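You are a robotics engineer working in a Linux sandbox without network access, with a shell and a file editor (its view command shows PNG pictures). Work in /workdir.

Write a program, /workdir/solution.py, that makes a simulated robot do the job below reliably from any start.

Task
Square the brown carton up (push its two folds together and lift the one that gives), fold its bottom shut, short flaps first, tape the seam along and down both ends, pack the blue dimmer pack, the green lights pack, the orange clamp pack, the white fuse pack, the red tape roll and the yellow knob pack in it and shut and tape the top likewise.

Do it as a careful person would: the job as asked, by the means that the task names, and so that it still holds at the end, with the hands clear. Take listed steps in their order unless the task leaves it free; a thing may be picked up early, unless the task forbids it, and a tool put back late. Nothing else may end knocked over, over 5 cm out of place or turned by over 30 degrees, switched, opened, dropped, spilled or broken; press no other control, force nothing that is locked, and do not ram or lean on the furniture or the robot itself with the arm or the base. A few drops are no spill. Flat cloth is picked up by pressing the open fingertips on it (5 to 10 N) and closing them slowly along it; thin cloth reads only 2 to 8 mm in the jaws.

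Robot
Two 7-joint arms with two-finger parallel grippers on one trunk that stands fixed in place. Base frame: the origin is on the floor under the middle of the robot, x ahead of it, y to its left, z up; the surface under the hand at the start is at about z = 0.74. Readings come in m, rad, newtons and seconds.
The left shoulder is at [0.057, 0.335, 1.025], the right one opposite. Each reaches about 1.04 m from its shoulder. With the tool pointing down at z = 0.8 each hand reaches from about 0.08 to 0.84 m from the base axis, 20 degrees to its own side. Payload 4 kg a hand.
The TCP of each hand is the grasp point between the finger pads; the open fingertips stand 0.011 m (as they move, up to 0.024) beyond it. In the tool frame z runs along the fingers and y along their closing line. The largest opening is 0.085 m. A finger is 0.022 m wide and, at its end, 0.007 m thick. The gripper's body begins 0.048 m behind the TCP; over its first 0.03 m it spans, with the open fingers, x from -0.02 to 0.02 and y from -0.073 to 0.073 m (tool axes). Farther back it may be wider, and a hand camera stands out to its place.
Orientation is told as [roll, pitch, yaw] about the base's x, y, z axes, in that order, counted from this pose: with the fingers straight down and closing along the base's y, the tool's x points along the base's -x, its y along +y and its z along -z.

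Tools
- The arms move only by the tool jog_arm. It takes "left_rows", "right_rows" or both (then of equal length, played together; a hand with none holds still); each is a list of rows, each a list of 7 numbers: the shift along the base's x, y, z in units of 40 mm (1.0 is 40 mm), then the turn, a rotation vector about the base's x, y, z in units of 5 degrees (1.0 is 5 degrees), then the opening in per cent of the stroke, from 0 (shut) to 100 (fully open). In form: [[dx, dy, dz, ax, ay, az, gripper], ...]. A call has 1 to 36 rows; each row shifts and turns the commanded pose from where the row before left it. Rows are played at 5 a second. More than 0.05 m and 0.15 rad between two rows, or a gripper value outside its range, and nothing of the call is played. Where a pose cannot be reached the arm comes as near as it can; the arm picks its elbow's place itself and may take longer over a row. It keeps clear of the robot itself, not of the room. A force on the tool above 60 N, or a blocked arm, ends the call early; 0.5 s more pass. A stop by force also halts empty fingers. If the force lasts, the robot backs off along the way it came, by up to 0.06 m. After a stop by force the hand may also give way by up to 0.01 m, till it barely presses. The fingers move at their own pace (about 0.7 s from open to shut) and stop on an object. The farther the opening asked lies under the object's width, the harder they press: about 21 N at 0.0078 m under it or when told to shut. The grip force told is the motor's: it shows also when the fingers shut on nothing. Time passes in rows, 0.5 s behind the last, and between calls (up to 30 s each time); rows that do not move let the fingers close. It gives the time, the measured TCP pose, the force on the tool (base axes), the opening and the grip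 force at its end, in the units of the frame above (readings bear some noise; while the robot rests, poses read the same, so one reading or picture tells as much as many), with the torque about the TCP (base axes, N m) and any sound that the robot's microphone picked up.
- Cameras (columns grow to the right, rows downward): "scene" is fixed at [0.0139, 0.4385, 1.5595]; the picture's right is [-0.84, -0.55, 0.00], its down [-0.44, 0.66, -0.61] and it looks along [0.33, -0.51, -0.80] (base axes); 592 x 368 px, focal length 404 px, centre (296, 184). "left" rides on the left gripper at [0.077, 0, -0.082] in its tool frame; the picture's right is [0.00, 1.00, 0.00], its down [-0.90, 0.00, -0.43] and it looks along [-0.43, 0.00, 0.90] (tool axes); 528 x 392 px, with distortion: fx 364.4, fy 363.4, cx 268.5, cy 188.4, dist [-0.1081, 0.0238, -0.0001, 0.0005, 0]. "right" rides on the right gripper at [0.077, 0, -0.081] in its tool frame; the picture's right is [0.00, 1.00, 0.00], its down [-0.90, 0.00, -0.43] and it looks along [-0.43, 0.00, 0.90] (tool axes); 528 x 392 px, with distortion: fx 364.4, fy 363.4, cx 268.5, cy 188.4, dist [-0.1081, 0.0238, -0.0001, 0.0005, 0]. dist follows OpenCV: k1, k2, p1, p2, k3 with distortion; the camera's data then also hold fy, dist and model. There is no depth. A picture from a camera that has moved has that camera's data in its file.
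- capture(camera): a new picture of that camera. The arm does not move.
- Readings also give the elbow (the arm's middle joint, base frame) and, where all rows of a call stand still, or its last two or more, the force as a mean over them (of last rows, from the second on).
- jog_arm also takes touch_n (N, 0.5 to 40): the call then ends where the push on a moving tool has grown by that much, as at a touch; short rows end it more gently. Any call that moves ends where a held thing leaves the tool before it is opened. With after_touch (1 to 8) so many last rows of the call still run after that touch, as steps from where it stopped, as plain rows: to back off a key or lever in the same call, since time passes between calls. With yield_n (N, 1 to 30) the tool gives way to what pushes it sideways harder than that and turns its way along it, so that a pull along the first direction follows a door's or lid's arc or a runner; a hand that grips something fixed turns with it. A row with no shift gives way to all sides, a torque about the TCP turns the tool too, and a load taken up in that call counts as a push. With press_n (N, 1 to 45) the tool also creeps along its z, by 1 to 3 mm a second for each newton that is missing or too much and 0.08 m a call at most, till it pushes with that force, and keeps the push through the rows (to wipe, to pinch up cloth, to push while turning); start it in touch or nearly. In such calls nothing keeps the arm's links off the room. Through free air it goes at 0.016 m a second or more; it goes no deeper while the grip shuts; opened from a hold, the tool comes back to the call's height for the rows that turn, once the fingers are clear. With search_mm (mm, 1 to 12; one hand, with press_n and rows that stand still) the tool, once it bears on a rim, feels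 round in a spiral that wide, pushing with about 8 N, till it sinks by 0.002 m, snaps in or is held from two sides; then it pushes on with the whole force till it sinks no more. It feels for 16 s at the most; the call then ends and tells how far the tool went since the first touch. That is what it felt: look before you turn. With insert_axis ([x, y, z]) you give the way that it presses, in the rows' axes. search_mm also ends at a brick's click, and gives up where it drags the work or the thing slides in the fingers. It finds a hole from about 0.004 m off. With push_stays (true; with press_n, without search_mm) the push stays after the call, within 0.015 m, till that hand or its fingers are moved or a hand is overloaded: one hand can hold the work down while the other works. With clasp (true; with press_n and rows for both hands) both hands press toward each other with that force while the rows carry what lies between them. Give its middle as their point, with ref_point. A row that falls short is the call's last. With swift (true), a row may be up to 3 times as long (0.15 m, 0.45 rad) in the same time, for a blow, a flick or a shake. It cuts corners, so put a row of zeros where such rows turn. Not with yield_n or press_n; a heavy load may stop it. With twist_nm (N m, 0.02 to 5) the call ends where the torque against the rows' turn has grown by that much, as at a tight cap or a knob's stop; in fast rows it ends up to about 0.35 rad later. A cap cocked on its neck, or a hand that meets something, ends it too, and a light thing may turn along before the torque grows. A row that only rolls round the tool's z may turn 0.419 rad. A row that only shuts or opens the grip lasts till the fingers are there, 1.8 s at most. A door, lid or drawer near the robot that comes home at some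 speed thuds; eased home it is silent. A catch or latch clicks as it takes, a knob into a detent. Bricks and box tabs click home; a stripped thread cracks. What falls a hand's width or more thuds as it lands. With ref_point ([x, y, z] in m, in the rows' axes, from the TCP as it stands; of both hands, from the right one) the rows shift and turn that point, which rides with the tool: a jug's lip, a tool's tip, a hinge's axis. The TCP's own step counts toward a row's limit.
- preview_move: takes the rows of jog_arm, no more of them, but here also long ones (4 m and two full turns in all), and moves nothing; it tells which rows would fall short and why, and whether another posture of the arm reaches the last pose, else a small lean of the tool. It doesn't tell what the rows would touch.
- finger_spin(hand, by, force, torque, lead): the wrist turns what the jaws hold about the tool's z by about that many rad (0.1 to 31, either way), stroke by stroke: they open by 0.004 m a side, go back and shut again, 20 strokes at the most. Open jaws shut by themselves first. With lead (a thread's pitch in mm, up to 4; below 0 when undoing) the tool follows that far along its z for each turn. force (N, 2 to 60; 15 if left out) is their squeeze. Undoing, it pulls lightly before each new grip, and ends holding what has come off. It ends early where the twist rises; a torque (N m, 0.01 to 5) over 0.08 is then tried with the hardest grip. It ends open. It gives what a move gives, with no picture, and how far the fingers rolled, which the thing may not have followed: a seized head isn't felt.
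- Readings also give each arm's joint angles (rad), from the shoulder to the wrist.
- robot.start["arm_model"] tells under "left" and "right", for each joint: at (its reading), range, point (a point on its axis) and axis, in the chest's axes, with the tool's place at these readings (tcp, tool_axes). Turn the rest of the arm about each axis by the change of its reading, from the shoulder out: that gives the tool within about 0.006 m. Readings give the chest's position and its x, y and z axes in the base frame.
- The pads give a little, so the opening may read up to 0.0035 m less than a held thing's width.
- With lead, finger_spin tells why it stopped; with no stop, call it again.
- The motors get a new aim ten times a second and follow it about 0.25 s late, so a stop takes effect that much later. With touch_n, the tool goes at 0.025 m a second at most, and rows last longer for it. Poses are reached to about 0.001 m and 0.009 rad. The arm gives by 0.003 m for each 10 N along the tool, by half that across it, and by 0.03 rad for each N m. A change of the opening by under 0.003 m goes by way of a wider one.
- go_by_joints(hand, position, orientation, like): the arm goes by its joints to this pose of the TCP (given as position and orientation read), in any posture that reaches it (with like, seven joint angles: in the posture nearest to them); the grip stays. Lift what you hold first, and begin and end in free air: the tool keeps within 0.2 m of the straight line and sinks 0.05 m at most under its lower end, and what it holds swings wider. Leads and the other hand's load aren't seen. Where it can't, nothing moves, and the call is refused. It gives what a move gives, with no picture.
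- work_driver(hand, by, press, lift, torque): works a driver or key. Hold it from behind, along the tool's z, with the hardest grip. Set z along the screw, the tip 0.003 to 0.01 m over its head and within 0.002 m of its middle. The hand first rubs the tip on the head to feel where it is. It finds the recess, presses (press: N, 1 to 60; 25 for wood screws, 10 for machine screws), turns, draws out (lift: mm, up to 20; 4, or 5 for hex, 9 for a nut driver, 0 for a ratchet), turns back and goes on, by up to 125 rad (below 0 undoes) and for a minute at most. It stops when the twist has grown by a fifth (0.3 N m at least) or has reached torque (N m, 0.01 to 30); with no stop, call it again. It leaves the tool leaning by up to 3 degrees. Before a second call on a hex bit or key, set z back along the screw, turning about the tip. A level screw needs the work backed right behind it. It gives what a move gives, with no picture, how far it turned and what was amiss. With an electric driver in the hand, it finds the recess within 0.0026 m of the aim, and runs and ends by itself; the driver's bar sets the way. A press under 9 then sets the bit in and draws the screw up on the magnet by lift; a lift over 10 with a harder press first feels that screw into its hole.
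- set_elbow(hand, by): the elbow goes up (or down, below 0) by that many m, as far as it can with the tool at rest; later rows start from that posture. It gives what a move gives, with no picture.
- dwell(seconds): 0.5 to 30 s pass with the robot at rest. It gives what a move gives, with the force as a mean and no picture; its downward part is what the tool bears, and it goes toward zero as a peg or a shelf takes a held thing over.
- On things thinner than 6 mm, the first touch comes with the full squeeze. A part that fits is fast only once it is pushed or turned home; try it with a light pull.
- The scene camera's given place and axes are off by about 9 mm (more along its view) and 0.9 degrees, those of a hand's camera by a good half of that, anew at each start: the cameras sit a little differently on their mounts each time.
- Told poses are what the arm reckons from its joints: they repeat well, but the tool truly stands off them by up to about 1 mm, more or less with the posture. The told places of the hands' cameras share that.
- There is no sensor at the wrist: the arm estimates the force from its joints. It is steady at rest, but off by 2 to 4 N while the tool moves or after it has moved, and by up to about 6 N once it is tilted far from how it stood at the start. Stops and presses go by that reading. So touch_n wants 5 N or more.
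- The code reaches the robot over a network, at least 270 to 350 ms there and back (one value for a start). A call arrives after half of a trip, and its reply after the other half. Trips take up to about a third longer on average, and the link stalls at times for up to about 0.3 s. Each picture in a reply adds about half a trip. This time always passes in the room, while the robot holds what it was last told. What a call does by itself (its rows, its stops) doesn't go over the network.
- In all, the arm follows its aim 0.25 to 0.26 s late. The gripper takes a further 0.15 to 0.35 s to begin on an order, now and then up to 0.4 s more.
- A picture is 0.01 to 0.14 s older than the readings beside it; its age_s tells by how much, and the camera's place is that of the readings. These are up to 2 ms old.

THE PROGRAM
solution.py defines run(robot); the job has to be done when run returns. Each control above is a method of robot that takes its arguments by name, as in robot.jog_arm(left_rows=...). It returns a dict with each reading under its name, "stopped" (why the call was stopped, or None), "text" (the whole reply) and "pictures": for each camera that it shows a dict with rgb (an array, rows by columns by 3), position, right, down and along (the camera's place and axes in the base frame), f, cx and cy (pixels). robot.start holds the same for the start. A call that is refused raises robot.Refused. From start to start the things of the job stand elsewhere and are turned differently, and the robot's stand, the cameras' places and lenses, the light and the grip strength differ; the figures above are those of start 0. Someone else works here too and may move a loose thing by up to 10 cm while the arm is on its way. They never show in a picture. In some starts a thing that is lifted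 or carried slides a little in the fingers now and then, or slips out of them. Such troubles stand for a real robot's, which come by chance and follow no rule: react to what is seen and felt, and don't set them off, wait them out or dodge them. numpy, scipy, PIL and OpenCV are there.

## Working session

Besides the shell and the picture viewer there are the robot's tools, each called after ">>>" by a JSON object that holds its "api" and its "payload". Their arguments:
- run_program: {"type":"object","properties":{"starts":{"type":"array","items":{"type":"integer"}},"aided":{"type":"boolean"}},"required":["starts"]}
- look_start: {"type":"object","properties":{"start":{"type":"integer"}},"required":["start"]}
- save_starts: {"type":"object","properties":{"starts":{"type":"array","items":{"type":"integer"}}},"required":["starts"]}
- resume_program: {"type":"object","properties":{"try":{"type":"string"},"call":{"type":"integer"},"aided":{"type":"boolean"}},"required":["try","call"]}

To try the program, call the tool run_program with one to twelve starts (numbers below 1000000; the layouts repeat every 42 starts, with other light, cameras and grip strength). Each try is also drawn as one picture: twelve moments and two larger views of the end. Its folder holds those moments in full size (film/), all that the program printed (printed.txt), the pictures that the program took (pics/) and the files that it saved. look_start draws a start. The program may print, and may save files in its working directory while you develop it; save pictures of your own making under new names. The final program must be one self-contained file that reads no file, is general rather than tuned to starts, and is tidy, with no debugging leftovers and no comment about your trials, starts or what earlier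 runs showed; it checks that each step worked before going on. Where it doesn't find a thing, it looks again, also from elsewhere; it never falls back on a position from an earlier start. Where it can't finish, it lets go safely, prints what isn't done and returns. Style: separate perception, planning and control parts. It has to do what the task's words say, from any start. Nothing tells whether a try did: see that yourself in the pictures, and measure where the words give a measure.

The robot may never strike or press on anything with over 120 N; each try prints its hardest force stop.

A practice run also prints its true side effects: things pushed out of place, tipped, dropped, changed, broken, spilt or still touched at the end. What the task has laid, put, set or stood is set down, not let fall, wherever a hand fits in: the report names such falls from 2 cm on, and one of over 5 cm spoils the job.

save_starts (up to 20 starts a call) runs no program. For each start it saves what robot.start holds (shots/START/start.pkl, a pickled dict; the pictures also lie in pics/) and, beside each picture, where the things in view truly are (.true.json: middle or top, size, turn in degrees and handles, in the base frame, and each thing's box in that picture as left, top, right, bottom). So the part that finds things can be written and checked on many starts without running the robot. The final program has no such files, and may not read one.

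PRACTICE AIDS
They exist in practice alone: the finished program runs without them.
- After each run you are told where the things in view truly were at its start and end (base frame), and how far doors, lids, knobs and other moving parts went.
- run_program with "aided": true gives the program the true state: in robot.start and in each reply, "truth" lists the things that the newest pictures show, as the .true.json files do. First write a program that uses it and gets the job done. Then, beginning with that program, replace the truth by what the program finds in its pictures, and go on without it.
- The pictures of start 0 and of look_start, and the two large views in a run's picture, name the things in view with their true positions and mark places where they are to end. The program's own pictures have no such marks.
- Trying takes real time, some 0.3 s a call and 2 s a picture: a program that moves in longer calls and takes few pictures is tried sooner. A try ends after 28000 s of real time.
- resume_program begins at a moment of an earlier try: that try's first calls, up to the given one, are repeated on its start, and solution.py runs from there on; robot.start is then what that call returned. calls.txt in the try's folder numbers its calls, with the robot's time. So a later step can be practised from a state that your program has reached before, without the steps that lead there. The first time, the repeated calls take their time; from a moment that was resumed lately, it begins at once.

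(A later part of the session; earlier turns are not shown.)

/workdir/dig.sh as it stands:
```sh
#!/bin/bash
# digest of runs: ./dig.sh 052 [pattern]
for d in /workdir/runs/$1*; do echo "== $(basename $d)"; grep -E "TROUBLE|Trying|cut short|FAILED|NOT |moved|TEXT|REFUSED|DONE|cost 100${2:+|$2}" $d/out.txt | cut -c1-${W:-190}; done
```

>>> {"api": "run_program", "payload": {"starts": [54,58,59,60,62,63,64,65], "aided": true}}

```text
start 54: the program ran to its end; ended at 931 s after 311 calls; force stops 0; side effects: none; picture: runs/054_start54/film.png
truly, at the start (base frame, m): brown carton middle [0.507, -0.161, 0.742], turned -68.0 degrees; blue dimmer pack middle [0.64, 0.19, 0.771], turned -87.0 degrees; brown carton inside top [0.466, -0.177, 0.813], turned -68.0 degrees; green lights pack middle [0.642, 0.084, 0.771], turned -91.0 degrees; orange clamp pack middle [0.54, 0.188, 0.766], turned -92.0 degrees; white fuse pack middle [0.542, 0.082, 0.762], turned -85.0 degrees; red tape roll middle [0.442, 0.186, 0.76], turned -89.0 degrees; yellow knob pack middle [0.444, 0.08, 0.765], turned -93.0 degrees; brown carton back bottom flap middle [0.479, -0.323, 0.751], turned to 0.0 degrees (shut 90.0, open 0.0); brown carton back wall middle [0.559, -0.29, 0.751], turned to 178.0 degrees (shut 90.0, open 0.0); brown carton front bottom flap middle [0.427, -0.193, 0.742], turned to 0.0 degrees (shut 90.0, open 0.0); brown carton left bottom flap middle [0.419, -0.163, 0.748], turned to 0.0 degrees (shut 90.0, open 0.0); brown carton left wall middle [0.496, -0.133, 0.748], turned to 2.0 degrees (shut 90.0, open 0.0); goods board middle [0.541, 0.136, 0.745], turned -89.0 degrees; brown carton back top flap middle [0.639, -0.258, 0.751], turned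 to 0.0 degrees (shut 90.0, open 0.0); brown carton front top flap middle [0.587, -0.129, 0.742], turned to 0.0 degrees (shut 90.0, open 0.0)
truly, at the end (base frame, m): brown carton middle [0.451, -0.11, 0.792], turned 32.0 degrees; blue tape gun middle [0.55, -0.524, 0.769], turned 0.0 degrees
truly, parts that move: brown carton back bottom flap turns from 90 (shut) to 0 (open) degrees: 0 at the start, -22.3 to 90.4 on the way, 90 at the end; brown carton back wall turns from 90 (shut) to 0 (open) degrees: 178 at the start, 45 to 178 on the way, 90.8 at the end; brown carton front bottom flap turns from 90 (shut) to 0 (open) degrees: 0 at the start, -20.4 to 90.4 on the way, 90 at the end; brown carton left bottom flap turns from 90 (shut) to 0 (open) degrees: 0 at the start, 0 to 91.5 on the way, 89.7 at the end; brown carton left wall turns from 90 (shut) to 0 (open) degrees: 2 at the start, 2 to 135 on the way, 89.2 at the end; brown carton back top flap turns from 90 (shut) to 0 (open) degrees: 0 at the start, -20.5 to 90.3 on the way, 90.2 at the end; brown carton front top flap turns from 90 (shut) to 0 (open) degrees: 0 at the start, -19.9 to 90.3 on the way, 90.3 at the end; brown carton left top flap turns from 90 (shut) to 0 (open) degrees: 0 at the start, 0 to 95.3 on the way, 90 at the end

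start 58: the program ran to its end; ended at 1026 s after 335 calls; force stops 0; side effects: none; picture: runs/054_start58/film.png
truly, at the start (base frame, m): brown carton middle [0.389, -0.167, 0.742], turned -79.0 degrees; blue dimmer pack middle [0.49, 0.142, 0.771], turned -88.0 degrees; brown carton inside top [0.345, -0.175, 0.813], turned -79.0 degrees; green lights pack middle [0.49, 0.036, 0.771], turned -92.0 degrees; orange clamp pack middle [0.39, 0.142, 0.766], turned -93.0 degrees; white fuse pack middle [0.39, 0.036, 0.762], turned -86.0 degrees; red tape roll middle [0.292, 0.142, 0.76], turned -90.0 degrees; yellow knob pack middle [0.292, 0.036, 0.765], turned -94.0 degrees; carton leaflet middle [0.666, -0.246, 0.873], turned -88.0 degrees; brown carton back top flap middle [0.501, -0.287, 0.751], turned to 0.0 degrees (shut 90.0, open 0.0); brown carton back wall middle [0.416, -0.304, 0.751], turned to 178.0 degrees (shut 90.0, open 0.0); goods board middle [0.39, 0.09, 0.745], turned -90.0 degrees; brown carton front top flap middle [0.474, -0.15, 0.742], turned to 0.0 degrees (shut 90.0, open 0.0); brown carton left top flap middle [0.464, -0.121, 0.748], turned to 0.0 degrees (shut 90.0, open 0.0); blue t-shirt middle [0.653, 0.333, 0.788], its own corners (two of the hem, then the upper outer ends) [[0.644, 0.427, 0.748], [0.672, 0.323, 0.746], [0.523, 0.413, 0.756], [0.712, 0.402, 0.745]], the middle of its top edge [0.62, 0.222, 0.748], 12% lying open; grey laundry basket middle [0.63, 0.325, 0.785], turned 180.0 degrees
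truly, at the end (base frame, m): brown carton middle [0.363, -0.144, 0.792], turned 47.0 degrees; blue tape gun middle [0.4, -0.613, 0.769], turned 19.0 degrees
truly, parts that move: brown carton back top flap turns from 90 (shut) to 0 (open) degrees: 0 at the start, -22.2 to 90.3 on the way, 90.2 at the end; brown carton back wall turns from 90 (shut) to 0 (open) degrees: 178 at the start, 45 to 178 on the way, 91.3 at the end; brown carton front top flap turns from 90 (shut) to 0 (open) degrees: 0 at the start, -19.2 to 90.3 on the way, 90.3 at the end; brown carton left top flap turns from 90 (shut) to 0 (open) degrees: 0 at the start, -1.4 to 95.2 on the way, 90 at the end; brown carton back bottom flap turns from 90 (shut) to 0 (open) degrees: 0 at the start, -20.8 to 90.3 on the way, 90 at the end; brown carton left wall turns from 90 (shut) to 0 (open) degrees: 2 at the start, 2 to 135 on the way, 88.7 at the end; brown carton front bottom flap turns from 90 (shut) to 0 (open) degrees: 0 at the start, -20.9 to 90.4 on the way, 90 at the end; brown carton left bottom flap turns from 90 (shut) to 0 (open) degrees: 0 at the start, 0 to 90.1 on the way, 89.7 at the end

start 59: the program ran to its end; ended at 1184 s after 387 calls; force stops 0; side effects: none; picture: runs/054_start59/film.png
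truly, at the start (base frame, m): brown carton middle [0.373, -0.217, 0.742], turned -80.0 degrees; blue dimmer pack middle [0.47, 0.092, 0.771], turned -87.0 degrees; brown carton inside top [0.329, -0.225, 0.813], turned -80.0 degrees; green lights pack middle [0.471, -0.014, 0.771], turned -91.0 degrees; orange clamp pack middle [0.37, 0.091, 0.766], turned -92.0 degrees; white fuse pack middle [0.371, -0.015, 0.762], turned -85.0 degrees; red tape roll middle [0.272, 0.09, 0.76], turned -89.0 degrees; yellow knob pack middle [0.273, -0.016, 0.765], turned -93.0 degrees; blue t-shirt middle [0.653, 0.283, 0.788], its own corners (two of the hem, then the upper outer ends) [[0.644, 0.377, 0.748], [0.672, 0.273, 0.746], [0.523, 0.363, 0.756], [0.712, 0.352, 0.745]], the middle of its top edge [0.62, 0.172, 0.748], 12% lying open; carton leaflet middle [0.64, -0.315, 0.873], turned -83.0 degrees; grey laundry basket middle [0.63, 0.275, 0.785], turned 180.0 degrees; goods board middle [0.371, 0.039, 0.745], turned -89.0 degrees; brown carton back top flap middle [0.483, -0.338, 0.751], turned to 0.0 degrees (shut 90.0, open 0.0); brown carton back wall middle [0.398, -0.354, 0.751], turned to 178.0 degrees (shut 90.0, open 0.0); blue tape gun middle [0.405, -0.649, 0.769], turned 2.0 degrees; brown carton back bottom flap middle [0.313, -0.37, 0.751], turned to 0.0 degrees (shut 90.0, open 0.0)
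truly, at the end (base frame, m): brown carton middle [0.343, -0.202, 0.792], turned 52.0 degrees; blue tape gun middle [0.264, -0.474, 0.769], turned -27.0 degrees; blue t-shirt middle [0.653, 0.283, 0.788], its own corners (two of the hem, then the upper outer ends) [[0.644, 0.377, 0.748], [0.672, 0.273, 0.746], [0.523, 0.363, 0.756], [0.712, 0.352, 0.745]], the middle of its top edge [0.62, 0.172, 0.748], 12% lying open; grey laundry basket middle [0.63, 0.275, 0.785], turned 180.0 degrees
truly, parts that move: brown carton back top flap turns from 90 (shut) to 0 (open) degrees: 0 at the start, -17.9 to 90.3 on the way, 90.2 at the end; brown carton back wall turns from 90 (shut) to 0 (open) degrees: 178 at the start, 45 to 178 on the way, 91.2 at the end; brown carton back bottom flap turns from 90 (shut) to 0 (open) degrees: 0 at the start, -21.1 to 90.4 on the way, 90 at the end; brown carton front top flap turns from 90 (shut) to 0 (open) degrees: 0 at the start, -25.8 to 90.3 on the way, 90.3 at the end; brown carton left wall turns from 90 (shut) to 0 (open) degrees: 2 at the start, 2 to 135 on the way, 88.8 at the end; brown carton left top flap turns from 90 (shut) to 0 (open) degrees: 0 at the start, -0.9 to 94.3 on the way, 90 at the end; brown carton left bottom flap turns from 90 (shut) to 0 (open) degrees: 0 at the start, 0 to 90.2 on the way, 89.7 at the end; brown carton front bottom flap turns from 90 (shut) to 0 (open) degrees: 0 at the start, -21.6 to 90.4 on the way, 90 at the end

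start 60: the program ran to its end; ended at 954 s after 322 calls; force stops 0; side effects: none; picture: runs/054_start60/film.png
truly, at the start (base frame, m): brown carton middle [0.411, -0.148, 0.742], turned -72.0 degrees; blue dimmer pack middle [0.54, 0.192, 0.771], turned -88.0 degrees; brown carton inside top [0.369, -0.162, 0.813], turned -72.0 degrees; green lights pack middle [0.54, 0.086, 0.771], turned -92.0 degrees; orange clamp pack middle [0.44, 0.192, 0.766], turned -93.0 degrees; white fuse pack middle [0.44, 0.086, 0.762], turned -86.0 degrees; red tape roll middle [0.342, 0.192, 0.76], turned -90.0 degrees; yellow knob pack middle [0.342, 0.086, 0.765], turned -94.0 degrees; brown carton back top flap middle [0.537, -0.254, 0.751], turned to 0.0 degrees (shut 90.0, open 0.0); brown carton back wall middle [0.454, -0.281, 0.751], turned to 178.0 degrees (shut 90.0, open 0.0); brown carton back bottom flap middle [0.372, -0.308, 0.751], turned to 0.0 degrees (shut 90.0, open 0.0); goods board middle [0.44, 0.14, 0.745], turned -90.0 degrees; carton leaflet middle [0.707, -0.17, 0.873], turned -93.0 degrees; brown carton front top flap middle [0.493, -0.121, 0.742], turned to 0.0 degrees (shut 90.0, open 0.0); brown carton left top flap middle [0.48, -0.094, 0.748], turned to 0.0 degrees (shut 90.0, open 0.0); brown carton left wall middle [0.402, -0.119, 0.748], turned to 2.0 degrees (shut 90.0, open 0.0)
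truly, at the end (base frame, m): brown carton middle [0.431, -0.09, 0.792], turned 36.0 degrees; blue tape gun middle [0.447, -0.552, 0.769], turned -13.0 degrees; goods board middle [0.44, 0.14, 0.745], turned -90.0 degrees; blue t-shirt middle [0.702, 0.384, 0.788], its own corners (two of the hem, then the upper outer ends) [[0.694, 0.478, 0.748], [0.721, 0.373, 0.746], [0.573, 0.464, 0.756], [0.762, 0.453, 0.745]], the middle of its top edge [0.67, 0.273, 0.748], 12% lying open
truly, parts that move: brown carton back top flap turns from 90 (shut) to 0 (open) degrees: 0 at the start, -20.6 to 90.3 on the way, 90.1 at the end; brown carton back wall turns from 90 (shut) to 0 (open) degrees: 178 at the start, 45 to 178 on the way, 91.5 at the end; brown carton back bottom flap turns from 90 (shut) to 0 (open) degrees: 0 at the start, -21.9 to 90.3 on the way, 90 at the end; brown carton front top flap turns from 90 (shut) to 0 (open) degrees: 0 at the start, -18.9 to 90.3 on the way, 90.3 at the end; brown carton left top flap turns from 90 (shut) to 0 (open) degrees: 0 at the start, 0 to 93.6 on the way, 90 at the end; brown carton left wall turns from 90 (shut) to 0 (open) degrees: 2 at the start, 2 to 135 on the way, 88.5 at the end; brown carton front bottom flap turns from 90 (shut) to 0 (open) degrees: 0 at the start, -20.4 to 90.4 on the way, 90 at the end; brown carton left bottom flap turns from 90 (shut) to 0 (open) degrees: 0 at the start, 0 to 90 on the way, 89.7 at the end

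start 62: the program ran to its end; ended at 970 s after 333 calls; force stops 0; side effects: none; picture: runs/054_start62/film.png
truly, at the start (base frame, m): brown carton middle [0.47, -0.225, 0.742], turned -90.0 degrees; blue dimmer pack middle [0.59, 0.092, 0.771], turned -88.0 degrees; brown carton inside top [0.425, -0.225, 0.813], turned -90.0 degrees; green lights pack middle [0.59, -0.014, 0.771], turned -92.0 degrees; orange clamp pack middle [0.49, 0.092, 0.766], turned -93.0 degrees; white fuse pack middle [0.49, -0.014, 0.762], turned -86.0 degrees; red tape roll middle [0.392, 0.092, 0.76], turned -90.0 degrees; yellow knob pack middle [0.392, -0.014, 0.765], turned -94.0 degrees; brown carton back wall middle [0.47, -0.365, 0.751], turned to 178.0 degrees (shut 90.0, open 0.0); brown carton back top flap middle [0.556, -0.365, 0.751], turned to 0.0 degrees (shut 90.0, open 0.0); brown carton front top flap middle [0.556, -0.225, 0.742], turned to 0.0 degrees (shut 90.0, open 0.0); brown carton back bottom flap middle [0.384, -0.365, 0.751], turned to 0.0 degrees (shut 90.0, open 0.0); brown carton left wall middle [0.47, -0.195, 0.748], turned to 2.0 degrees (shut 90.0, open 0.0); brown carton left top flap middle [0.552, -0.195, 0.748], turned to 0.0 degrees (shut 90.0, open 0.0); goods board middle [0.49, 0.04, 0.745], turned -90.0 degrees; brown carton front bottom flap middle [0.384, -0.225, 0.742], turned to 0.0 degrees (shut 90.0, open 0.0)
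truly, at the end (base frame, m): brown carton middle [0.397, -0.192, 0.792], turned 38.0 degrees; blue tape gun middle [0.502, -0.628, 0.769], turned 0.0 degrees
truly, parts that move: brown carton back wall turns from 90 (shut) to 0 (open) degrees: 178 at the start, 45 to 178 on the way, 90.7 at the end; brown carton back top flap turns from 90 (shut) to 0 (open) degrees: 0 at the start, -20.9 to 90.3 on the way, 90.2 at the end; brown carton front top flap turns from 90 (shut) to 0 (open) degrees: 0 at the start, -18 to 90.3 on the way, 90.3 at the end; brown carton back bottom flap turns from 90 (shut) to 0 (open) degrees: 0 at the start, -21.5 to 90.4 on the way, 90 at the end; brown carton left wall turns from 90 (shut) to 0 (open) degrees: 2 at the start, 2 to 135 on the way, 89.3 at the end; brown carton left top flap turns from 90 (shut) to 0 (open) degrees: 0 at the start, 0 to 94.5 on the way, 90 at the end; brown carton front bottom flap turns from 90 (shut) to 0 (open) degrees: 0 at the start, -20.7 to 90.4 on the way, 90 at the end; brown carton left bottom flap turns from 90 (shut) to 0 (open) degrees: 0 at the start, 0 to 91.3 on the way, 89.7 at the end

start 63: the program ran to its end; ended at 1102 s after 374 calls; force stops 0; side effects: none; picture: runs/054_start63/film.png
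truly, at the start (base frame, m): brown carton middle [0.37, -0.157, 0.742], turned -94.0 degrees; blue dimmer pack middle [0.485, 0.135, 0.771], turned -89.0 degrees; brown carton inside top [0.326, -0.154, 0.813], turned -94.0 degrees; green lights pack middle [0.483, 0.029, 0.771], turned -93.0 degrees; orange clamp pack middle [0.385, 0.137, 0.766], turned -94.0 degrees; white fuse pack middle [0.384, 0.031, 0.762], turned -87.0 degrees; red tape roll middle [0.287, 0.139, 0.76], turned -91.0 degrees; yellow knob pack middle [0.286, 0.033, 0.765], turned -95.0 degrees; carton leaflet middle [0.653, -0.268, 0.873], turned -91.0 degrees; brown carton back top flap middle [0.447, -0.303, 0.751], turned to 0.0 degrees (shut 90.0, open 0.0); goods board middle [0.384, 0.085, 0.745], turned -91.0 degrees; blue t-shirt middle [0.653, 0.333, 0.788], its own corners (two of the hem, then the upper outer ends) [[0.644, 0.427, 0.748], [0.672, 0.323, 0.746], [0.523, 0.413, 0.756], [0.712, 0.402, 0.745]], the middle of its top edge [0.62, 0.222, 0.748], 12% lying open; grey laundry basket middle [0.63, 0.325, 0.785], turned 180.0 degrees; brown carton back wall middle [0.361, -0.297, 0.751], turned to 178.0 degrees (shut 90.0, open 0.0); brown carton front top flap middle [0.456, -0.163, 0.742], turned to 0.0 degrees (shut 90.0, open 0.0); brown carton left top flap middle [0.455, -0.133, 0.748], turned to 0.0 degrees (shut 90.0, open 0.0)
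truly, at the end (base frame, m): brown carton middle [0.361, -0.145, 0.792], turned 49.0 degrees; blue tape gun middle [0.378, -0.611, 0.769], turned 8.0 degrees; blue t-shirt middle [0.653, 0.333, 0.788], its own corners (two of the hem, then the upper outer ends) [[0.644, 0.427, 0.748], [0.672, 0.323, 0.746], [0.523, 0.413, 0.756], [0.712, 0.402, 0.745]], the middle of its top edge [0.62, 0.222, 0.748], 12% lying open; grey laundry basket middle [0.63, 0.325, 0.785], turned 180.0 degrees
truly, parts that move: brown carton back top flap turns from 90 (shut) to 0 (open) degrees: 0 at the start, -21.5 to 90.3 on the way, 90 at the end; brown carton back wall turns from 90 (shut) to 0 (open) degrees: 178 at the start, 59.5 to 178 on the way, 92.4 at the end; brown carton front top flap turns from 90 (shut) to 0 (open) degrees: 0 at the start, -20.2 to 90.2 on the way, 90.2 at the end; brown carton left top flap turns from 90 (shut) to 0 (open) degrees: 0 at the start, -0.7 to 94.1 on the way, 89.9 at the end; brown carton back bottom flap turns from 90 (shut) to 0 (open) degrees: 0 at the start, -20.3 to 90.4 on the way, 90 at the end; brown carton left wall turns from 90 (shut) to 0 (open) degrees: 2 at the start, 2 to 120.5 on the way, 87.6 at the end; brown carton left bottom flap turns from 90 (shut) to 0 (open) degrees: 0 at the start, 0 to 96.2 on the way, 89.7 at the end; brown carton front bottom flap turns from 90 (shut) to 0 (open) degrees: 0 at the start, -19.6 to 90.5 on the way, 90 at the end

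start 64: the program ran to its end; ended at 1001 s after 364 calls; force stops 0; side effects: none; picture: runs/054_start64/film.png
truly, at the start (base frame, m): brown carton middle [0.349, -0.276, 0.742], turned -80.0 degrees; blue dimmer pack middle [0.49, 0.042, 0.771], turned -88.0 degrees; brown carton inside top [0.305, -0.284, 0.813], turned -80.0 degrees; green lights pack middle [0.49, -0.064, 0.771], turned -92.0 degrees; orange clamp pack middle [0.39, 0.042, 0.766], turned -93.0 degrees; white fuse pack middle [0.39, -0.064, 0.762], turned -86.0 degrees; red tape roll middle [0.292, 0.042, 0.76], turned -90.0 degrees; yellow knob pack middle [0.292, -0.064, 0.765], turned -94.0 degrees; goods board middle [0.39, -0.01, 0.745], turned -90.0 degrees; brown carton back top flap middle [0.457, -0.399, 0.751], turned to 0.0 degrees (shut 90.0, open 0.0); brown carton back wall middle [0.372, -0.414, 0.751], turned to 178.0 degrees (shut 90.0, open 0.0); carton leaflet middle [0.673, -0.346, 0.873], turned -89.0 degrees; brown carton left top flap middle [0.425, -0.233, 0.748], turned to 0.0 degrees (shut 90.0, open 0.0); brown carton left wall middle [0.343, -0.246, 0.748], turned to 2.0 degrees (shut 90.0, open 0.0); brown carton back bottom flap middle [0.287, -0.429, 0.751], turned to 0.0 degrees (shut 90.0, open 0.0); brown carton front top flap middle [0.434, -0.262, 0.742], turned to 0.0 degrees (shut 90.0, open 0.0)
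truly, at the end (base frame, m): brown carton middle [0.367, -0.215, 0.792], turned 44.0 degrees; blue tape gun middle [0.397, -0.666, 0.769], turned -14.0 degrees; blue t-shirt middle [0.653, 0.233, 0.788], its own corners (two of the hem, then the upper outer ends) [[0.644, 0.327, 0.748], [0.672, 0.223, 0.746], [0.523, 0.313, 0.756], [0.712, 0.302, 0.745]], the middle of its top edge [0.62, 0.122, 0.748], 12% lying open; grey laundry basket middle [0.63, 0.225, 0.785], turned 180.0 degrees
truly, parts that move: brown carton back top flap turns from 90 (shut) to 0 (open) degrees: 0 at the start, -19.3 to 90.3 on the way, 90.2 at the end; brown carton back wall turns from 90 (shut) to 0 (open) degrees: 178 at the start, 45 to 178 on the way, 90.7 at the end; brown carton left top flap turns from 90 (shut) to 0 (open) degrees: 0 at the start, 0 to 93.6 on the way, 90 at the end; brown carton left wall turns from 90 (shut) to 0 (open) degrees: 2 at the start, 2 to 135 on the way, 89.3 at the end; brown carton back bottom flap turns from 90 (shut) to 0 (open) degrees: 0 at the start, -20.4 to 90.4 on the way, 90 at the end; brown carton front top flap turns from 90 (shut) to 0 (open) degrees: 0 at the start, -20 to 90.3 on the way, 90.3 at the end; brown carton front bottom flap turns from 90 (shut) to 0 (open) degrees: 0 at the start, -21.4 to 90.4 on the way, 90 at the end; brown carton left bottom flap turns from 90 (shut) to 0 (open) degrees: 0 at the start, 0 to 90.2 on the way, 89.7 at the end

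start 65: the program ran to its end; ended at 405 s after 160 calls; force stops 0; side effects: none; picture: runs/054_start65/film.png
truly, at the start (base frame, m): brown carton middle [0.399, -0.15, 0.742], turned -89.0 degrees; blue dimmer pack middle [0.528, 0.193, 0.771], turned -86.0 degrees; brown carton inside top [0.354, -0.151, 0.813], turned -89.0 degrees; green lights pack middle [0.531, 0.087, 0.771], turned -90.0 degrees; orange clamp pack middle [0.428, 0.19, 0.766], turned -91.0 degrees; white fuse pack middle [0.431, 0.084, 0.762], turned -84.0 degrees; red tape roll middle [0.33, 0.187, 0.76], turned -88.0 degrees; yellow knob pack middle [0.333, 0.081, 0.765], turned -92.0 degrees; goods board middle [0.43, 0.138, 0.745], turned -88.0 degrees; carton leaflet middle [0.704, -0.201, 0.873], turned -90.0 degrees; brown carton front top flap middle [0.485, -0.149, 0.742], turned to 0.0 degrees (shut 90.0, open 0.0); brown carton left top flap middle [0.481, -0.119, 0.748], turned to 0.0 degrees (shut 90.0, open 0.0); brown carton back top flap middle [0.488, -0.289, 0.751], turned to 0.0 degrees (shut 90.0, open 0.0); brown carton left wall middle [0.399, -0.12, 0.748], turned to 2.0 degrees (shut 90.0, open 0.0); brown carton back wall middle [0.401, -0.29, 0.751], turned to 178.0 degrees (shut 90.0, open 0.0); grey laundry basket middle [0.68, 0.375, 0.785], turned -180.0 degrees
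truly, at the end (base frame, m): brown carton middle [0.399, -0.15, 0.742], turned -89.0 degrees; blue dimmer pack middle [0.528, 0.193, 0.771], turned -86.0 degrees; brown carton inside top [0.354, -0.151, 0.813], turned -89.0 degrees; green lights pack middle [0.531, 0.087, 0.771], turned -90.0 degrees; orange clamp pack middle [0.428, 0.19, 0.766], turned -91.0 degrees; white fuse pack middle [0.431, 0.084, 0.762], turned -84.0 degrees; red tape roll middle [0.33, 0.187, 0.76], turned -88.0 degrees; yellow knob pack middle [0.333, 0.081, 0.765], turned -92.0 degrees; goods board middle [0.43, 0.138, 0.745], turned -88.0 degrees
truly, parts that move: brown carton front top flap turns from 90 (shut) to 0 (open) degrees: 0 at the start, 0 to 0 on the way, 0 at the end; brown carton left top flap turns from 90 (shut) to 0 (open) degrees: 0 at the start, 0 to 0 on the way, 0 at the end; brown carton back top flap turns from 90 (shut) to 0 (open) degrees: 0 at the start, 0 to 0 on the way, 0 at the end; brown carton left wall turns from 90 (shut) to 0 (open) degrees: 2 at the start, 2 to 2 on the way, 2 at the end; brown carton back wall turns from 90 (shut) to 0 (open) degrees: 178 at the start, 178 to 178 on the way, 178 at the end; brown carton back bottom flap turns from 90 (shut) to 0 (open) degrees: 0 at the start, 0 to 0 on the way, 0 at the end; brown carton left bottom flap turns from 90 (shut) to 0 (open) degrees: 0 at the start, 0 to 0 on the way, 0 at the end; brown carton front bottom flap turns from 90 (shut) to 0 (open) degrees: 0 at the start, 0 to 0 on the way, 0 at the end
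```

```bash
cd /workdir; W=170 ./dig.sh 054 "GRIP|LEG|SEAM" | grep -v "left the tool\|heard: snap" | awk '/GRIP|LEG|SEAM/{ $1="";$2=""; printf "%s;",$0; next} {print "\n"$0}' | grep -v '^$' | cut -c1-260
```

```text
== 054_start54
[32 87s] moved FLAT 5 e0.41 c1.17 s0.74 true [-0.3 -1.9  0.   0.2]
[54 174s] NOT FOUND LYING l [ 0.505 -0.172] 84 off 117 e0.15 c0.94 s0.92 [-3  4  0 -1 -2] err [ -4.7 -51.2   0.   -0.3] 
  GRIP [ 1. -0. 2.] -3.3 0;  GRIP [1. 0. 1.] -1.3 0;  SEAM 1.00;  LEG -1 0.062;  GRIP [ 0. 0. -1.] -0.3 0;  GRIP [-1. 0. -1.] 1.5 0;  SEAM 1.00;  LEG -1 0.088;
[311 931s] DONE
== 054_start58
[25 71s] moved FLAT 4 e0.43 c1.00 s0.87 true [ 0.5 -1.5  0.   0.1]
[46 158s] moved LYING 12 e0.32 c0.94 s0.59 true [-0.6 -7.3  0.   0. ]
[57 188s] NOT FOUND LYING r [ 0.46 -0.38] 86 off 118 e0.13 c0.96 s0.72 [-2  0 -2  0  0] err [  -1.1 -206.6    0.     1.4] 
[70 223s] moved TUBE 12 e0.36 c0.79 s0.68 true [ 4.8  5.4  0.  -2. ]
  GRIP [-1. 0. -0.] -0.9 0;  GRIP [-1. 0. -1.] 1.7 0;  SEAM 0.94;  LEG 1 0.064;  LEG -1 0.058;
[168 532s] NOT FOUND BOTTOM_TAPED l [ 0.413 -0.154] 79 off 81 e0.08 c0.83 s0.79 [ 0 90 90 90 90] err [ 54.3 -10.    0.   83.7] 
[177 576s]   plan turn_over spread_long_flaps 7.3s cost 100.0 []
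[276 861s] moved TOP_BEGUN 9 e0.25 c0.95 s0.80 true [-7.1  5.6  0.  -0.1]
  GRIP [-1. 0. -0.] -1.3 0;  GRIP [-1. 0. -0.] 1.1 0;  SEAM 1.00;  LEG 1 0.088;  LEG -1 0.088;
[335 1026s] DONE
== 054_start59
[45 150s] moved LYING 10 e0.33 c0.96 s0.80 true [-3.5 -5.2  0.   0.1]
[54 172s] NOT FOUND LYING l [ 0.377 -0.316] 97 off 103 e0.10 c0.94 s0.94 [ 2  1  0 -2 25] err [-23.4 -92.3   0.   12.5] 
[69 212s] moved TUBE 17 e0.39 c0.81 s0.60 true [ 4.5 -4.3  0.   3.2]
  GRIP [-1. 0. -0.] -0.6 0;  GRIP [-1. -0. -1.] 1.9 0;  SEAM 1.00;  LEG 1 0.060;  LEG -1 0.060;
[157 477s] NOT FOUND BOTTOM_TAPED l [ 0.383 -0.208] 73 off 69 e0.07 c0.65 s1.00 [ 2 90 90 90 90] err [25.4 10.1  0.  78.5] 
[157 477s]   plan turn_over swing_to 13.6s cost 100.0 []
Trying again to turn the carton over: the left hand has lost its hold.
[163 522s] TROUBLE ['turn_over', 'swing_to', 'play', '<lambda>', 'check_hold']
  [164] TEXT ['right hand out of reach, approached as far as the arm can: row 5 (row 5: joint 6, 7 at its end (1 is at the shoulder); short by 0.02 m and 0.0 rad)']
[164 524s]   plan turn_over swing_to 27.1s cost 100.0 []
[166 552s] moved OPEN inf e0.02 c1.08 s0.54 true [-16.7  30.8   1.5 -35.7]
Trying again to pack the green lights pack: the left hand has lost its hold.
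[205 659s] TROUBLE ['pack', 'take', 'grip', 'grasp', '<lambda>', 'check_hold']
[209 665s] moved green lights  67 e0.55 c0.95 s1.00 true [  3.1 -67.7   0.   -0.3]
[231 721s] moved OPEN 85 e0.19 c1.10 s0.47 true [-0.5 -2.3  0.   0. ]
[247 771s] moved OPEN 120 e0.21 c1.08 s0.46 true [-8.8  5.2  0.   0. ]
[263 821s] moved OPEN 124 e0.18 c0.99 s0.44 true [-9.8  5.5  0.   0.8]
[285 887s] moved OPEN 82 e0.20 c0.94 s0.50 true [ 1.8 -1.7  0.  -0.5]
[297 928s] moved OPEN 1 e0.22 c0.78 s0.65 true [-9.6  6.6  0.  -0.3]
  GRIP [-0. 0. -1.] -0.5 0;  GRIP [-2. 0. -1.] 1.6 0;
A move was cut short: the right hand has lost its hold.
  SEAM 1.00;  LEG 1 0.088;  LEG -1 0.088;
[367 1132s] NOT FOUND GUN r [ 0.432 -0.496] 30 off 300 e0.09 c0.25 s0.98 
[369 1135s] NOT FOUND GUN r [ 0.408 -0.533] 3 off 213 e0.38 c0.37 s1.00 
[373 1146s]   plan fetch_gun_back take_gun 0.0s cost 100.0 []
[375 1155s]   plan fetch_gun_back take_gun 0.0s cost 100.0 []
Trying again to put the tape gun back: the arms find no way to do it.
[375 1155s] TROUBLE ['fetch_gun_back', 'take_gun', 'reach_for', 'approach']
[377 1158s]   plan fetch_gun_back take_gun 0.0s cost 100.0 []
[379 1164s]   plan fetch_gun_back take_gun 0.0s cost 100.0 []
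Trying again to put the tape gun back: the arms find no way to do it.
[379 1164s] TROUBLE ['fetch_gun_back', 'take_gun', 'reach_for', 'approach']
[381 1168s]   plan fetch_gun_back take_gun 0.0s cost 100.0 []
[383 1175s]   plan fetch_gun_back take_gun 0.0s cost 100.0 []
Trying again to put the tape gun back: the arms find no way to do it.
[383 1175s] TROUBLE ['fetch_gun_back', 'take_gun', 'reach_for', 'approach']
[385 1178s]   plan fetch_gun_back take_gun 0.0s cost 100.0 []
[387 1184s]   plan fetch_gun_back take_gun 0.0s cost 100.0 []
[387 1184s] FAILED (Trouble('the arms find no way to do it'), ['do', 'fetch_gun_back', 'take_gun', 'reach_for', 'approach'])
== 054_start60
[45 151s] moved LYING 12 e0.26 c1.14 s0.68 true [ 1.4 -9.9  0.   0.2]
  GRIP [-1. 0. 1.] -2.2 0;  GRIP [-2. 0. 1.] 2.0 0;  SEAM 1.00;  LEG 1 0.060;  LEG -1 0.064;
[144 440s]   plan turn_over carry 5.3s cost 100.0 []
[162 510s] NOT FOUND BOTTOM_TAPED r [ 0.391 -0.112] 0 off 115 e0.14 c0.70 s1.00 [-5 90 90 90 90] err [-41.4   4.1   0.    5.4] 
[262 790s] moved TOP_BEGUN 6 e0.32 c0.81 s0.83 true [ 4.6 -6.   0.   0.6]
  GRIP [-2. 0. 1.] -2.3 0;  GRIP [-3. 0. 1.] 1.2 0;  SEAM 0.89;  LEG 1 0.088;  LEG -1 0.088;
[322 954s] DONE
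== 054_start62
[41 140s] moved LYING 6 e0.24 c1.02 s0.75 true [-1.3 -9.9  0.   0. ]
[64 205s] moved TUBE 16 e0.38 c0.94 s0.65 true [ 8.9  7.7  0.  -3.1]
Trying again to tape the bottom: the right hand has lost its hold.
[104 319s] TROUBLE ['tape', 'take_gun', 'play', '<lambda>', 'check_hold']
  GRIP [-0. 0. -1.] 0.2 0;  GRIP [-1. 0. -2.] 2.2 0;  SEAM 1.00;  LEG 1 0.060;  LEG -1 0.062;
[165 503s] NOT FOUND BOTTOM_TAPED l [ 0.476 -0.277] 22 off 136 e0.11 c0.83 s0.95 [ 0 90 90 90 90] err [ 19.1 -30.8   0.   26.4] 
  [247] TEXT ["stopped in row 16 (right hand): the force on the tool changed by as much as was asked; the commanded pose now lies on the row's line, as far along as "]
Trying again to pack the yellow knob pack: an arm was stopped: stopped in row 16 (right hand): the force on the tool changed by as much as was asked; the commanded pose n
[247 737s] TROUBLE ['pack', 'play']
[277 818s] moved TOP_BEGUN 9 e0.32 c0.84 s0.78 true [ 5.4 -7.8  0.   0.3]
  GRIP [1. 0. 1.] -3.0 0;  GRIP [1. 0. 1.] -0.5 0;  SEAM 1.00;  LEG 1 0.088;  LEG -1 0.088;
[333 970s] DONE
== 054_start63
[45 158s] moved LYING 14 e0.28 c1.05 s0.73 true [-0.6 -9.9  0.   0.2]
[50 170s] moved LYING 7 e0.26 c1.06 s0.66 true [-2.2 -7.9  0.   0.4]
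  GRIP [-1. 0. 3.] -5.5 0;  GRIP [0. 0. 4.] 1.0 0;  SEAM 0.72;  LEG 1 0.014;
Trying again to tape the bottom: the tape does not run down both ends.
[136 424s] TROUBLE ['tape', 'check_tape']
  GRIP [-1. 0. 1.] -4.3 0;  GRIP [-2. 0. 2.] 1.2 0;  SEAM 1.00;  LEG 1 0.060;  LEG -1 0.062;
[205 613s] NOT FOUND BOTTOM_TAPED l [ 0.406 -0.174] 80 off 74 e0.11 c0.88 s0.73 [ 0 90 90 90 90] err [ 46.6 -31.8   0.   84.7] 
[214 656s]   plan turn_over spread_long_flaps 6.2s cost 100.0 []
[301 897s] moved OPEN 11 e0.40 c1.01 s0.48 true [-7.7  4.6  0.  -0.7]
[306 908s] moved OPEN 10 e0.40 c0.93 s0.46 true [-7.7  5.   0.  -0.4]
  GRIP [-1. 0. 1.] -4.3 0;  GRIP [-2. 0. 2.] 0.5 0;  SEAM 1.00;  LEG 1 0.088;  LEG -1 0.088;
[374 1102s] DONE
== 054_start64
[20 36s] NOT FOUND blue dimmer p l [ 0.344 -0.056] -90 off 122 e0.13 c0.87 s1.00 err [-146.2  -97.9    0.    -2.4] 
[31 81s] moved FLAT 5 e0.39 c1.10 s0.53 true [0.7 2.7 0.  0. ]
[53 162s] moved LYING 12 e0.28 c0.99 s0.75 true [-0.3 -3.3  0.   0.3]
Trying again to tape the bottom: the right hand has lost its hold.
[111 325s] TROUBLE ['tape', 'reach_for', 'approach', 'approach', 'swing', 'play', '<lambda>', 'check_hold']
  GRIP [-0. 0. -1.] -0.9 0;  GRIP [-1. 0. -0.] 1.4 0;  SEAM 1.00;  LEG 1 0.060;  LEG -1 0.064;
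[177 510s] NOT FOUND BOTTOM_TAPED l [ 0.396 -0.272] 12 off 93 e0.08 c0.78 s0.86 [ 0 90 90 90 90] err [ 34.6 -30.3   0.   16.9] 
Trying again to pack the yellow knob pack: the right hand has lost its hold.
[258 725s] TROUBLE ['pack', 'take', 'grip', 'grasp', '<lambda>', 'check_hold']
[261 729s] moved yellow knob p inf e0.23 c0.07 s1.00 true [-95.7   2.9   0.   -3.4]
[308 855s]   plan do tape 1.5s cost 100.0 []
[309 862s]   plan do tape 1.7s cost 100.0 []
Trying again to tape the top: the arms find no way to do it.
[309 862s] TROUBLE ['tape', 'reach_for', 'approach']
  GRIP [-1. 0. -1.] -0.4 0;  GRIP [-1. 0. -0.] 1.4 0;  SEAM 0.89;  LEG 1 0.088;  LEG -1 0.088;
[364 1001s] DONE
== 054_start65
[20 36s] NOT FOUND GOODS_BOARD l [0.429 0.139] 2 off 120 e0.54 c0.39 s1.00 err [-1.   0.6  0.  -0.5] 
[24 57s] NOT FOUND blue dimmer p l [0.476 0.079] -84 off 129 e0.12 c0.63 s1.00 err [ -51.6 -113.7  -11.     2.4] 
[28 68s] NOT FOUND blue dimmer p l [0.479 0.186] 95 off 2 e0.20 c0.61 s1.00 err [-49.1  -7.5   0.    1. ] 
[30 72s] NOT FOUND green lights  l [0.531 0.087] -90 off 174 e0.44 c0.17 s1.00 err [-0.4 -0.2  0.   0. ] 
[32 79s] NOT FOUND green lights  l [0.533 0.197] -86 off 177 e0.46 c0.06 s0.90 err [  2.  109.9 -11.    4. ] 
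[34 83s] NOT FOUND green lights  l [0.533 0.197] -86 off 177 e0.42 c0.04 s1.00 err [  2.1 110.2 -11.    3.8] 
[36 87s] NOT FOUND green lights  l [0.475 0.19 ] 89 off 129 e0.28 c0.06 s1.00 err [-55.8 103.5 -11.   -1. ] 
[38 91s] NOT FOUND green lights  l [0.478 0.089] -92 off 131 e0.22 c0.16 s1.00 err [-52.7   2.    0.   -1.7] 
[40 95s] NOT FOUND green lights  l [0.531 0.086] 89 off 174 e0.41 c0.03 s1.00 err [ 0.  -0.8  0.  -0.7] 
Trying again to find the things: the green lights pack is not to be seen as it should be.
[40 95s] TROUBLE ['survey', 'find_things', 'search', 'find']
[61 143s] NOT FOUND GOODS_BOARD l [0.429 0.139] 2 off 119 e0.52 c0.38 s1.00 err [-1.4  0.6  0.  -0.3] 
[65 164s] NOT FOUND blue dimmer p l [0.475 0.08 ] -83 off 128 e0.13 c0.62 s1.00 err [ -52.6 -112.9  -11.     3.1] 
[69 174s] NOT FOUND blue dimmer p l [0.48  0.186] -85 off 0 e0.18 c0.58 s1.00 err [-48.3  -6.9   0.    0.7] 
[71 178s] NOT FOUND green lights  l [0.531 0.087] -90 off 174 e0.42 c0.17 s1.00 err [-0.3 -0.   0.  -0.2] 
[73 184s] NOT FOUND green lights  l [0.521 0.099] -1 off 101 e0.27 c0.20 s1.00 err [-9.8 12.5  0.  89.3] 
[75 188s] NOT FOUND green lights  l [0.534 0.198] -87 off 179 e0.40 c0.04 s1.00 err [  2.7 110.8 -11.    3.4] 
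[77 192s] NOT FOUND green lights  l [0.475 0.191] 89 off 130 e0.28 c0.06 s1.00 err [-56.  104.5 -11.   -1. ] 
[79 196s] NOT FOUND green lights  l [0.476 0.089] -86 off 126 e0.26 c0.11 s1.00 err [-55.4   2.    0.    3.7] 
[81 200s] NOT FOUND green lights  l [0.531 0.086] 90 off 175 e0.41 c0.02 s1.00 err [ 0.4 -0.8  0.   0. ] 
Trying again to find the things: the green lights pack is not to be seen as it should be.
[81 200s] TROUBLE ['survey', 'find_things', 'search', 'find']
[102 249s] NOT FOUND LEAFLET r [ 0.61  -0.203] 1 off 15 e0.41 c0.39 s0.56 err [ 3.  -2.4  0.   1.1] 
[104 257s] NOT FOUND LEAFLET l [ 0.606 -0.199] 0 off 8 e0.48 c0.28 s0.93 
[106 260s] NOT FOUND LEAFLET l [ 0.605 -0.199] 0 off 9 e0.47 c0.25 s1.00 
[108 266s] NOT FOUND GOODS_BOARD l [0.429 0.139] 2 off 120 e0.51 c0.37 s1.00 err [-1.   0.6  0.  -0.5] 
[110 278s] NOT FOUND GOODS_BOARD l [0.428 0.139] 2 off 119 e0.53 c0.38 s0.84 err [-1.6  0.8  0.  -0.3] 
[114 284s] NOT FOUND green lights  l [0.531 0.087] -90 off 176 e0.43 c0.15 s1.00 err [ 0.3 -0.4  0.  -0.2] 
[116 294s] NOT FOUND green lights  l [0.533 0.114] 91 off 168 e0.25 c0.28 s1.00 err [ 1.6 26.6  0.   0.7] 
[118 297s] NOT FOUND green lights  l [0.534 0.198] -87 off 181 e0.39 c0.04 s1.00 err [  3.1 110.9 -11.    3.4] 
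[120 301s] NOT FOUND green lights  l [0.475 0.192] 89 off 133 e0.28 c0.07 s1.00 err [-55.6 105.  -11.   -1. ] 
[122 306s] NOT FOUND green lights  l [0.482 0.085] 91 off 137 e0.24 c0.14 s1.00 err [-49.   -2.  -11.    0.7] 
[124 310s] NOT FOUND green lights  l [0.532 0.086] 90 off 176 e0.41 c0.02 s1.00 err [ 0.6 -1.1  0.   0. ] 
Trying again to find the things: the green lights pack is not to be seen as it should be.
[124 310s] TROUBLE ['survey', 'find_things', 'search', 'find']
[144 357s] NOT FOUND LEAFLET r [ 0.609 -0.203] 1 off 13 e0.39 c0.40 s0.55 err [ 2.2 -1.5  0.   0.7] 
[146 366s] NOT FOUND LEAFLET l [ 0.606 -0.199] 0 off 9 e0.45 c0.20 s0.93 
[148 369s] NOT FOUND LEAFLET l [ 0.605 -0.199] 0 off 9 e0.46 c0.18 s1.00 
[150 374s] NOT FOUND GOODS_BOARD l [0.429 0.139] 2 off 119 e0.47 c0.35 s1.00 err [-1.4  0.6  0.  -0.3] 
[152 386s] NOT FOUND GOODS_BOARD l [0.428 0.139] 2 off 119 e0.46 c0.32 s0.83 err [-2.   0.8  0.  -0.3] 
[154 390s] NOT FOUND GOODS_BOARD l [0.428 0.138] 2 off 120 e0.48 c0.35 s0.83 err [-2.   0.3  0.  -0.5] 
[156 394s] NOT FOUND GOODS_BOARD l [0.428 0.138] 1 off 121 e0.50 c0.38 s0.92 err [-2.  -0.3  0.  -0.6] 
[158 398s] NOT FOUND GOODS_BOARD l [0.429 0.138] 2 off 120 e0.50 c0.37 s1.00 err [-1.  -0.4  0.  -0.3] 
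[160 404s] NOT FOUND GOODS_BOARD l [0.429 0.138] 1 off 120 e0.52 c0.31 s1.00 err [-1.4  0.2  0.  -0.6] 
[160 404s] FAILED (Trouble('the goods board is not to be seen as it should be'), ['do', 'survey', 'find_things', 'search', 'find'])
```

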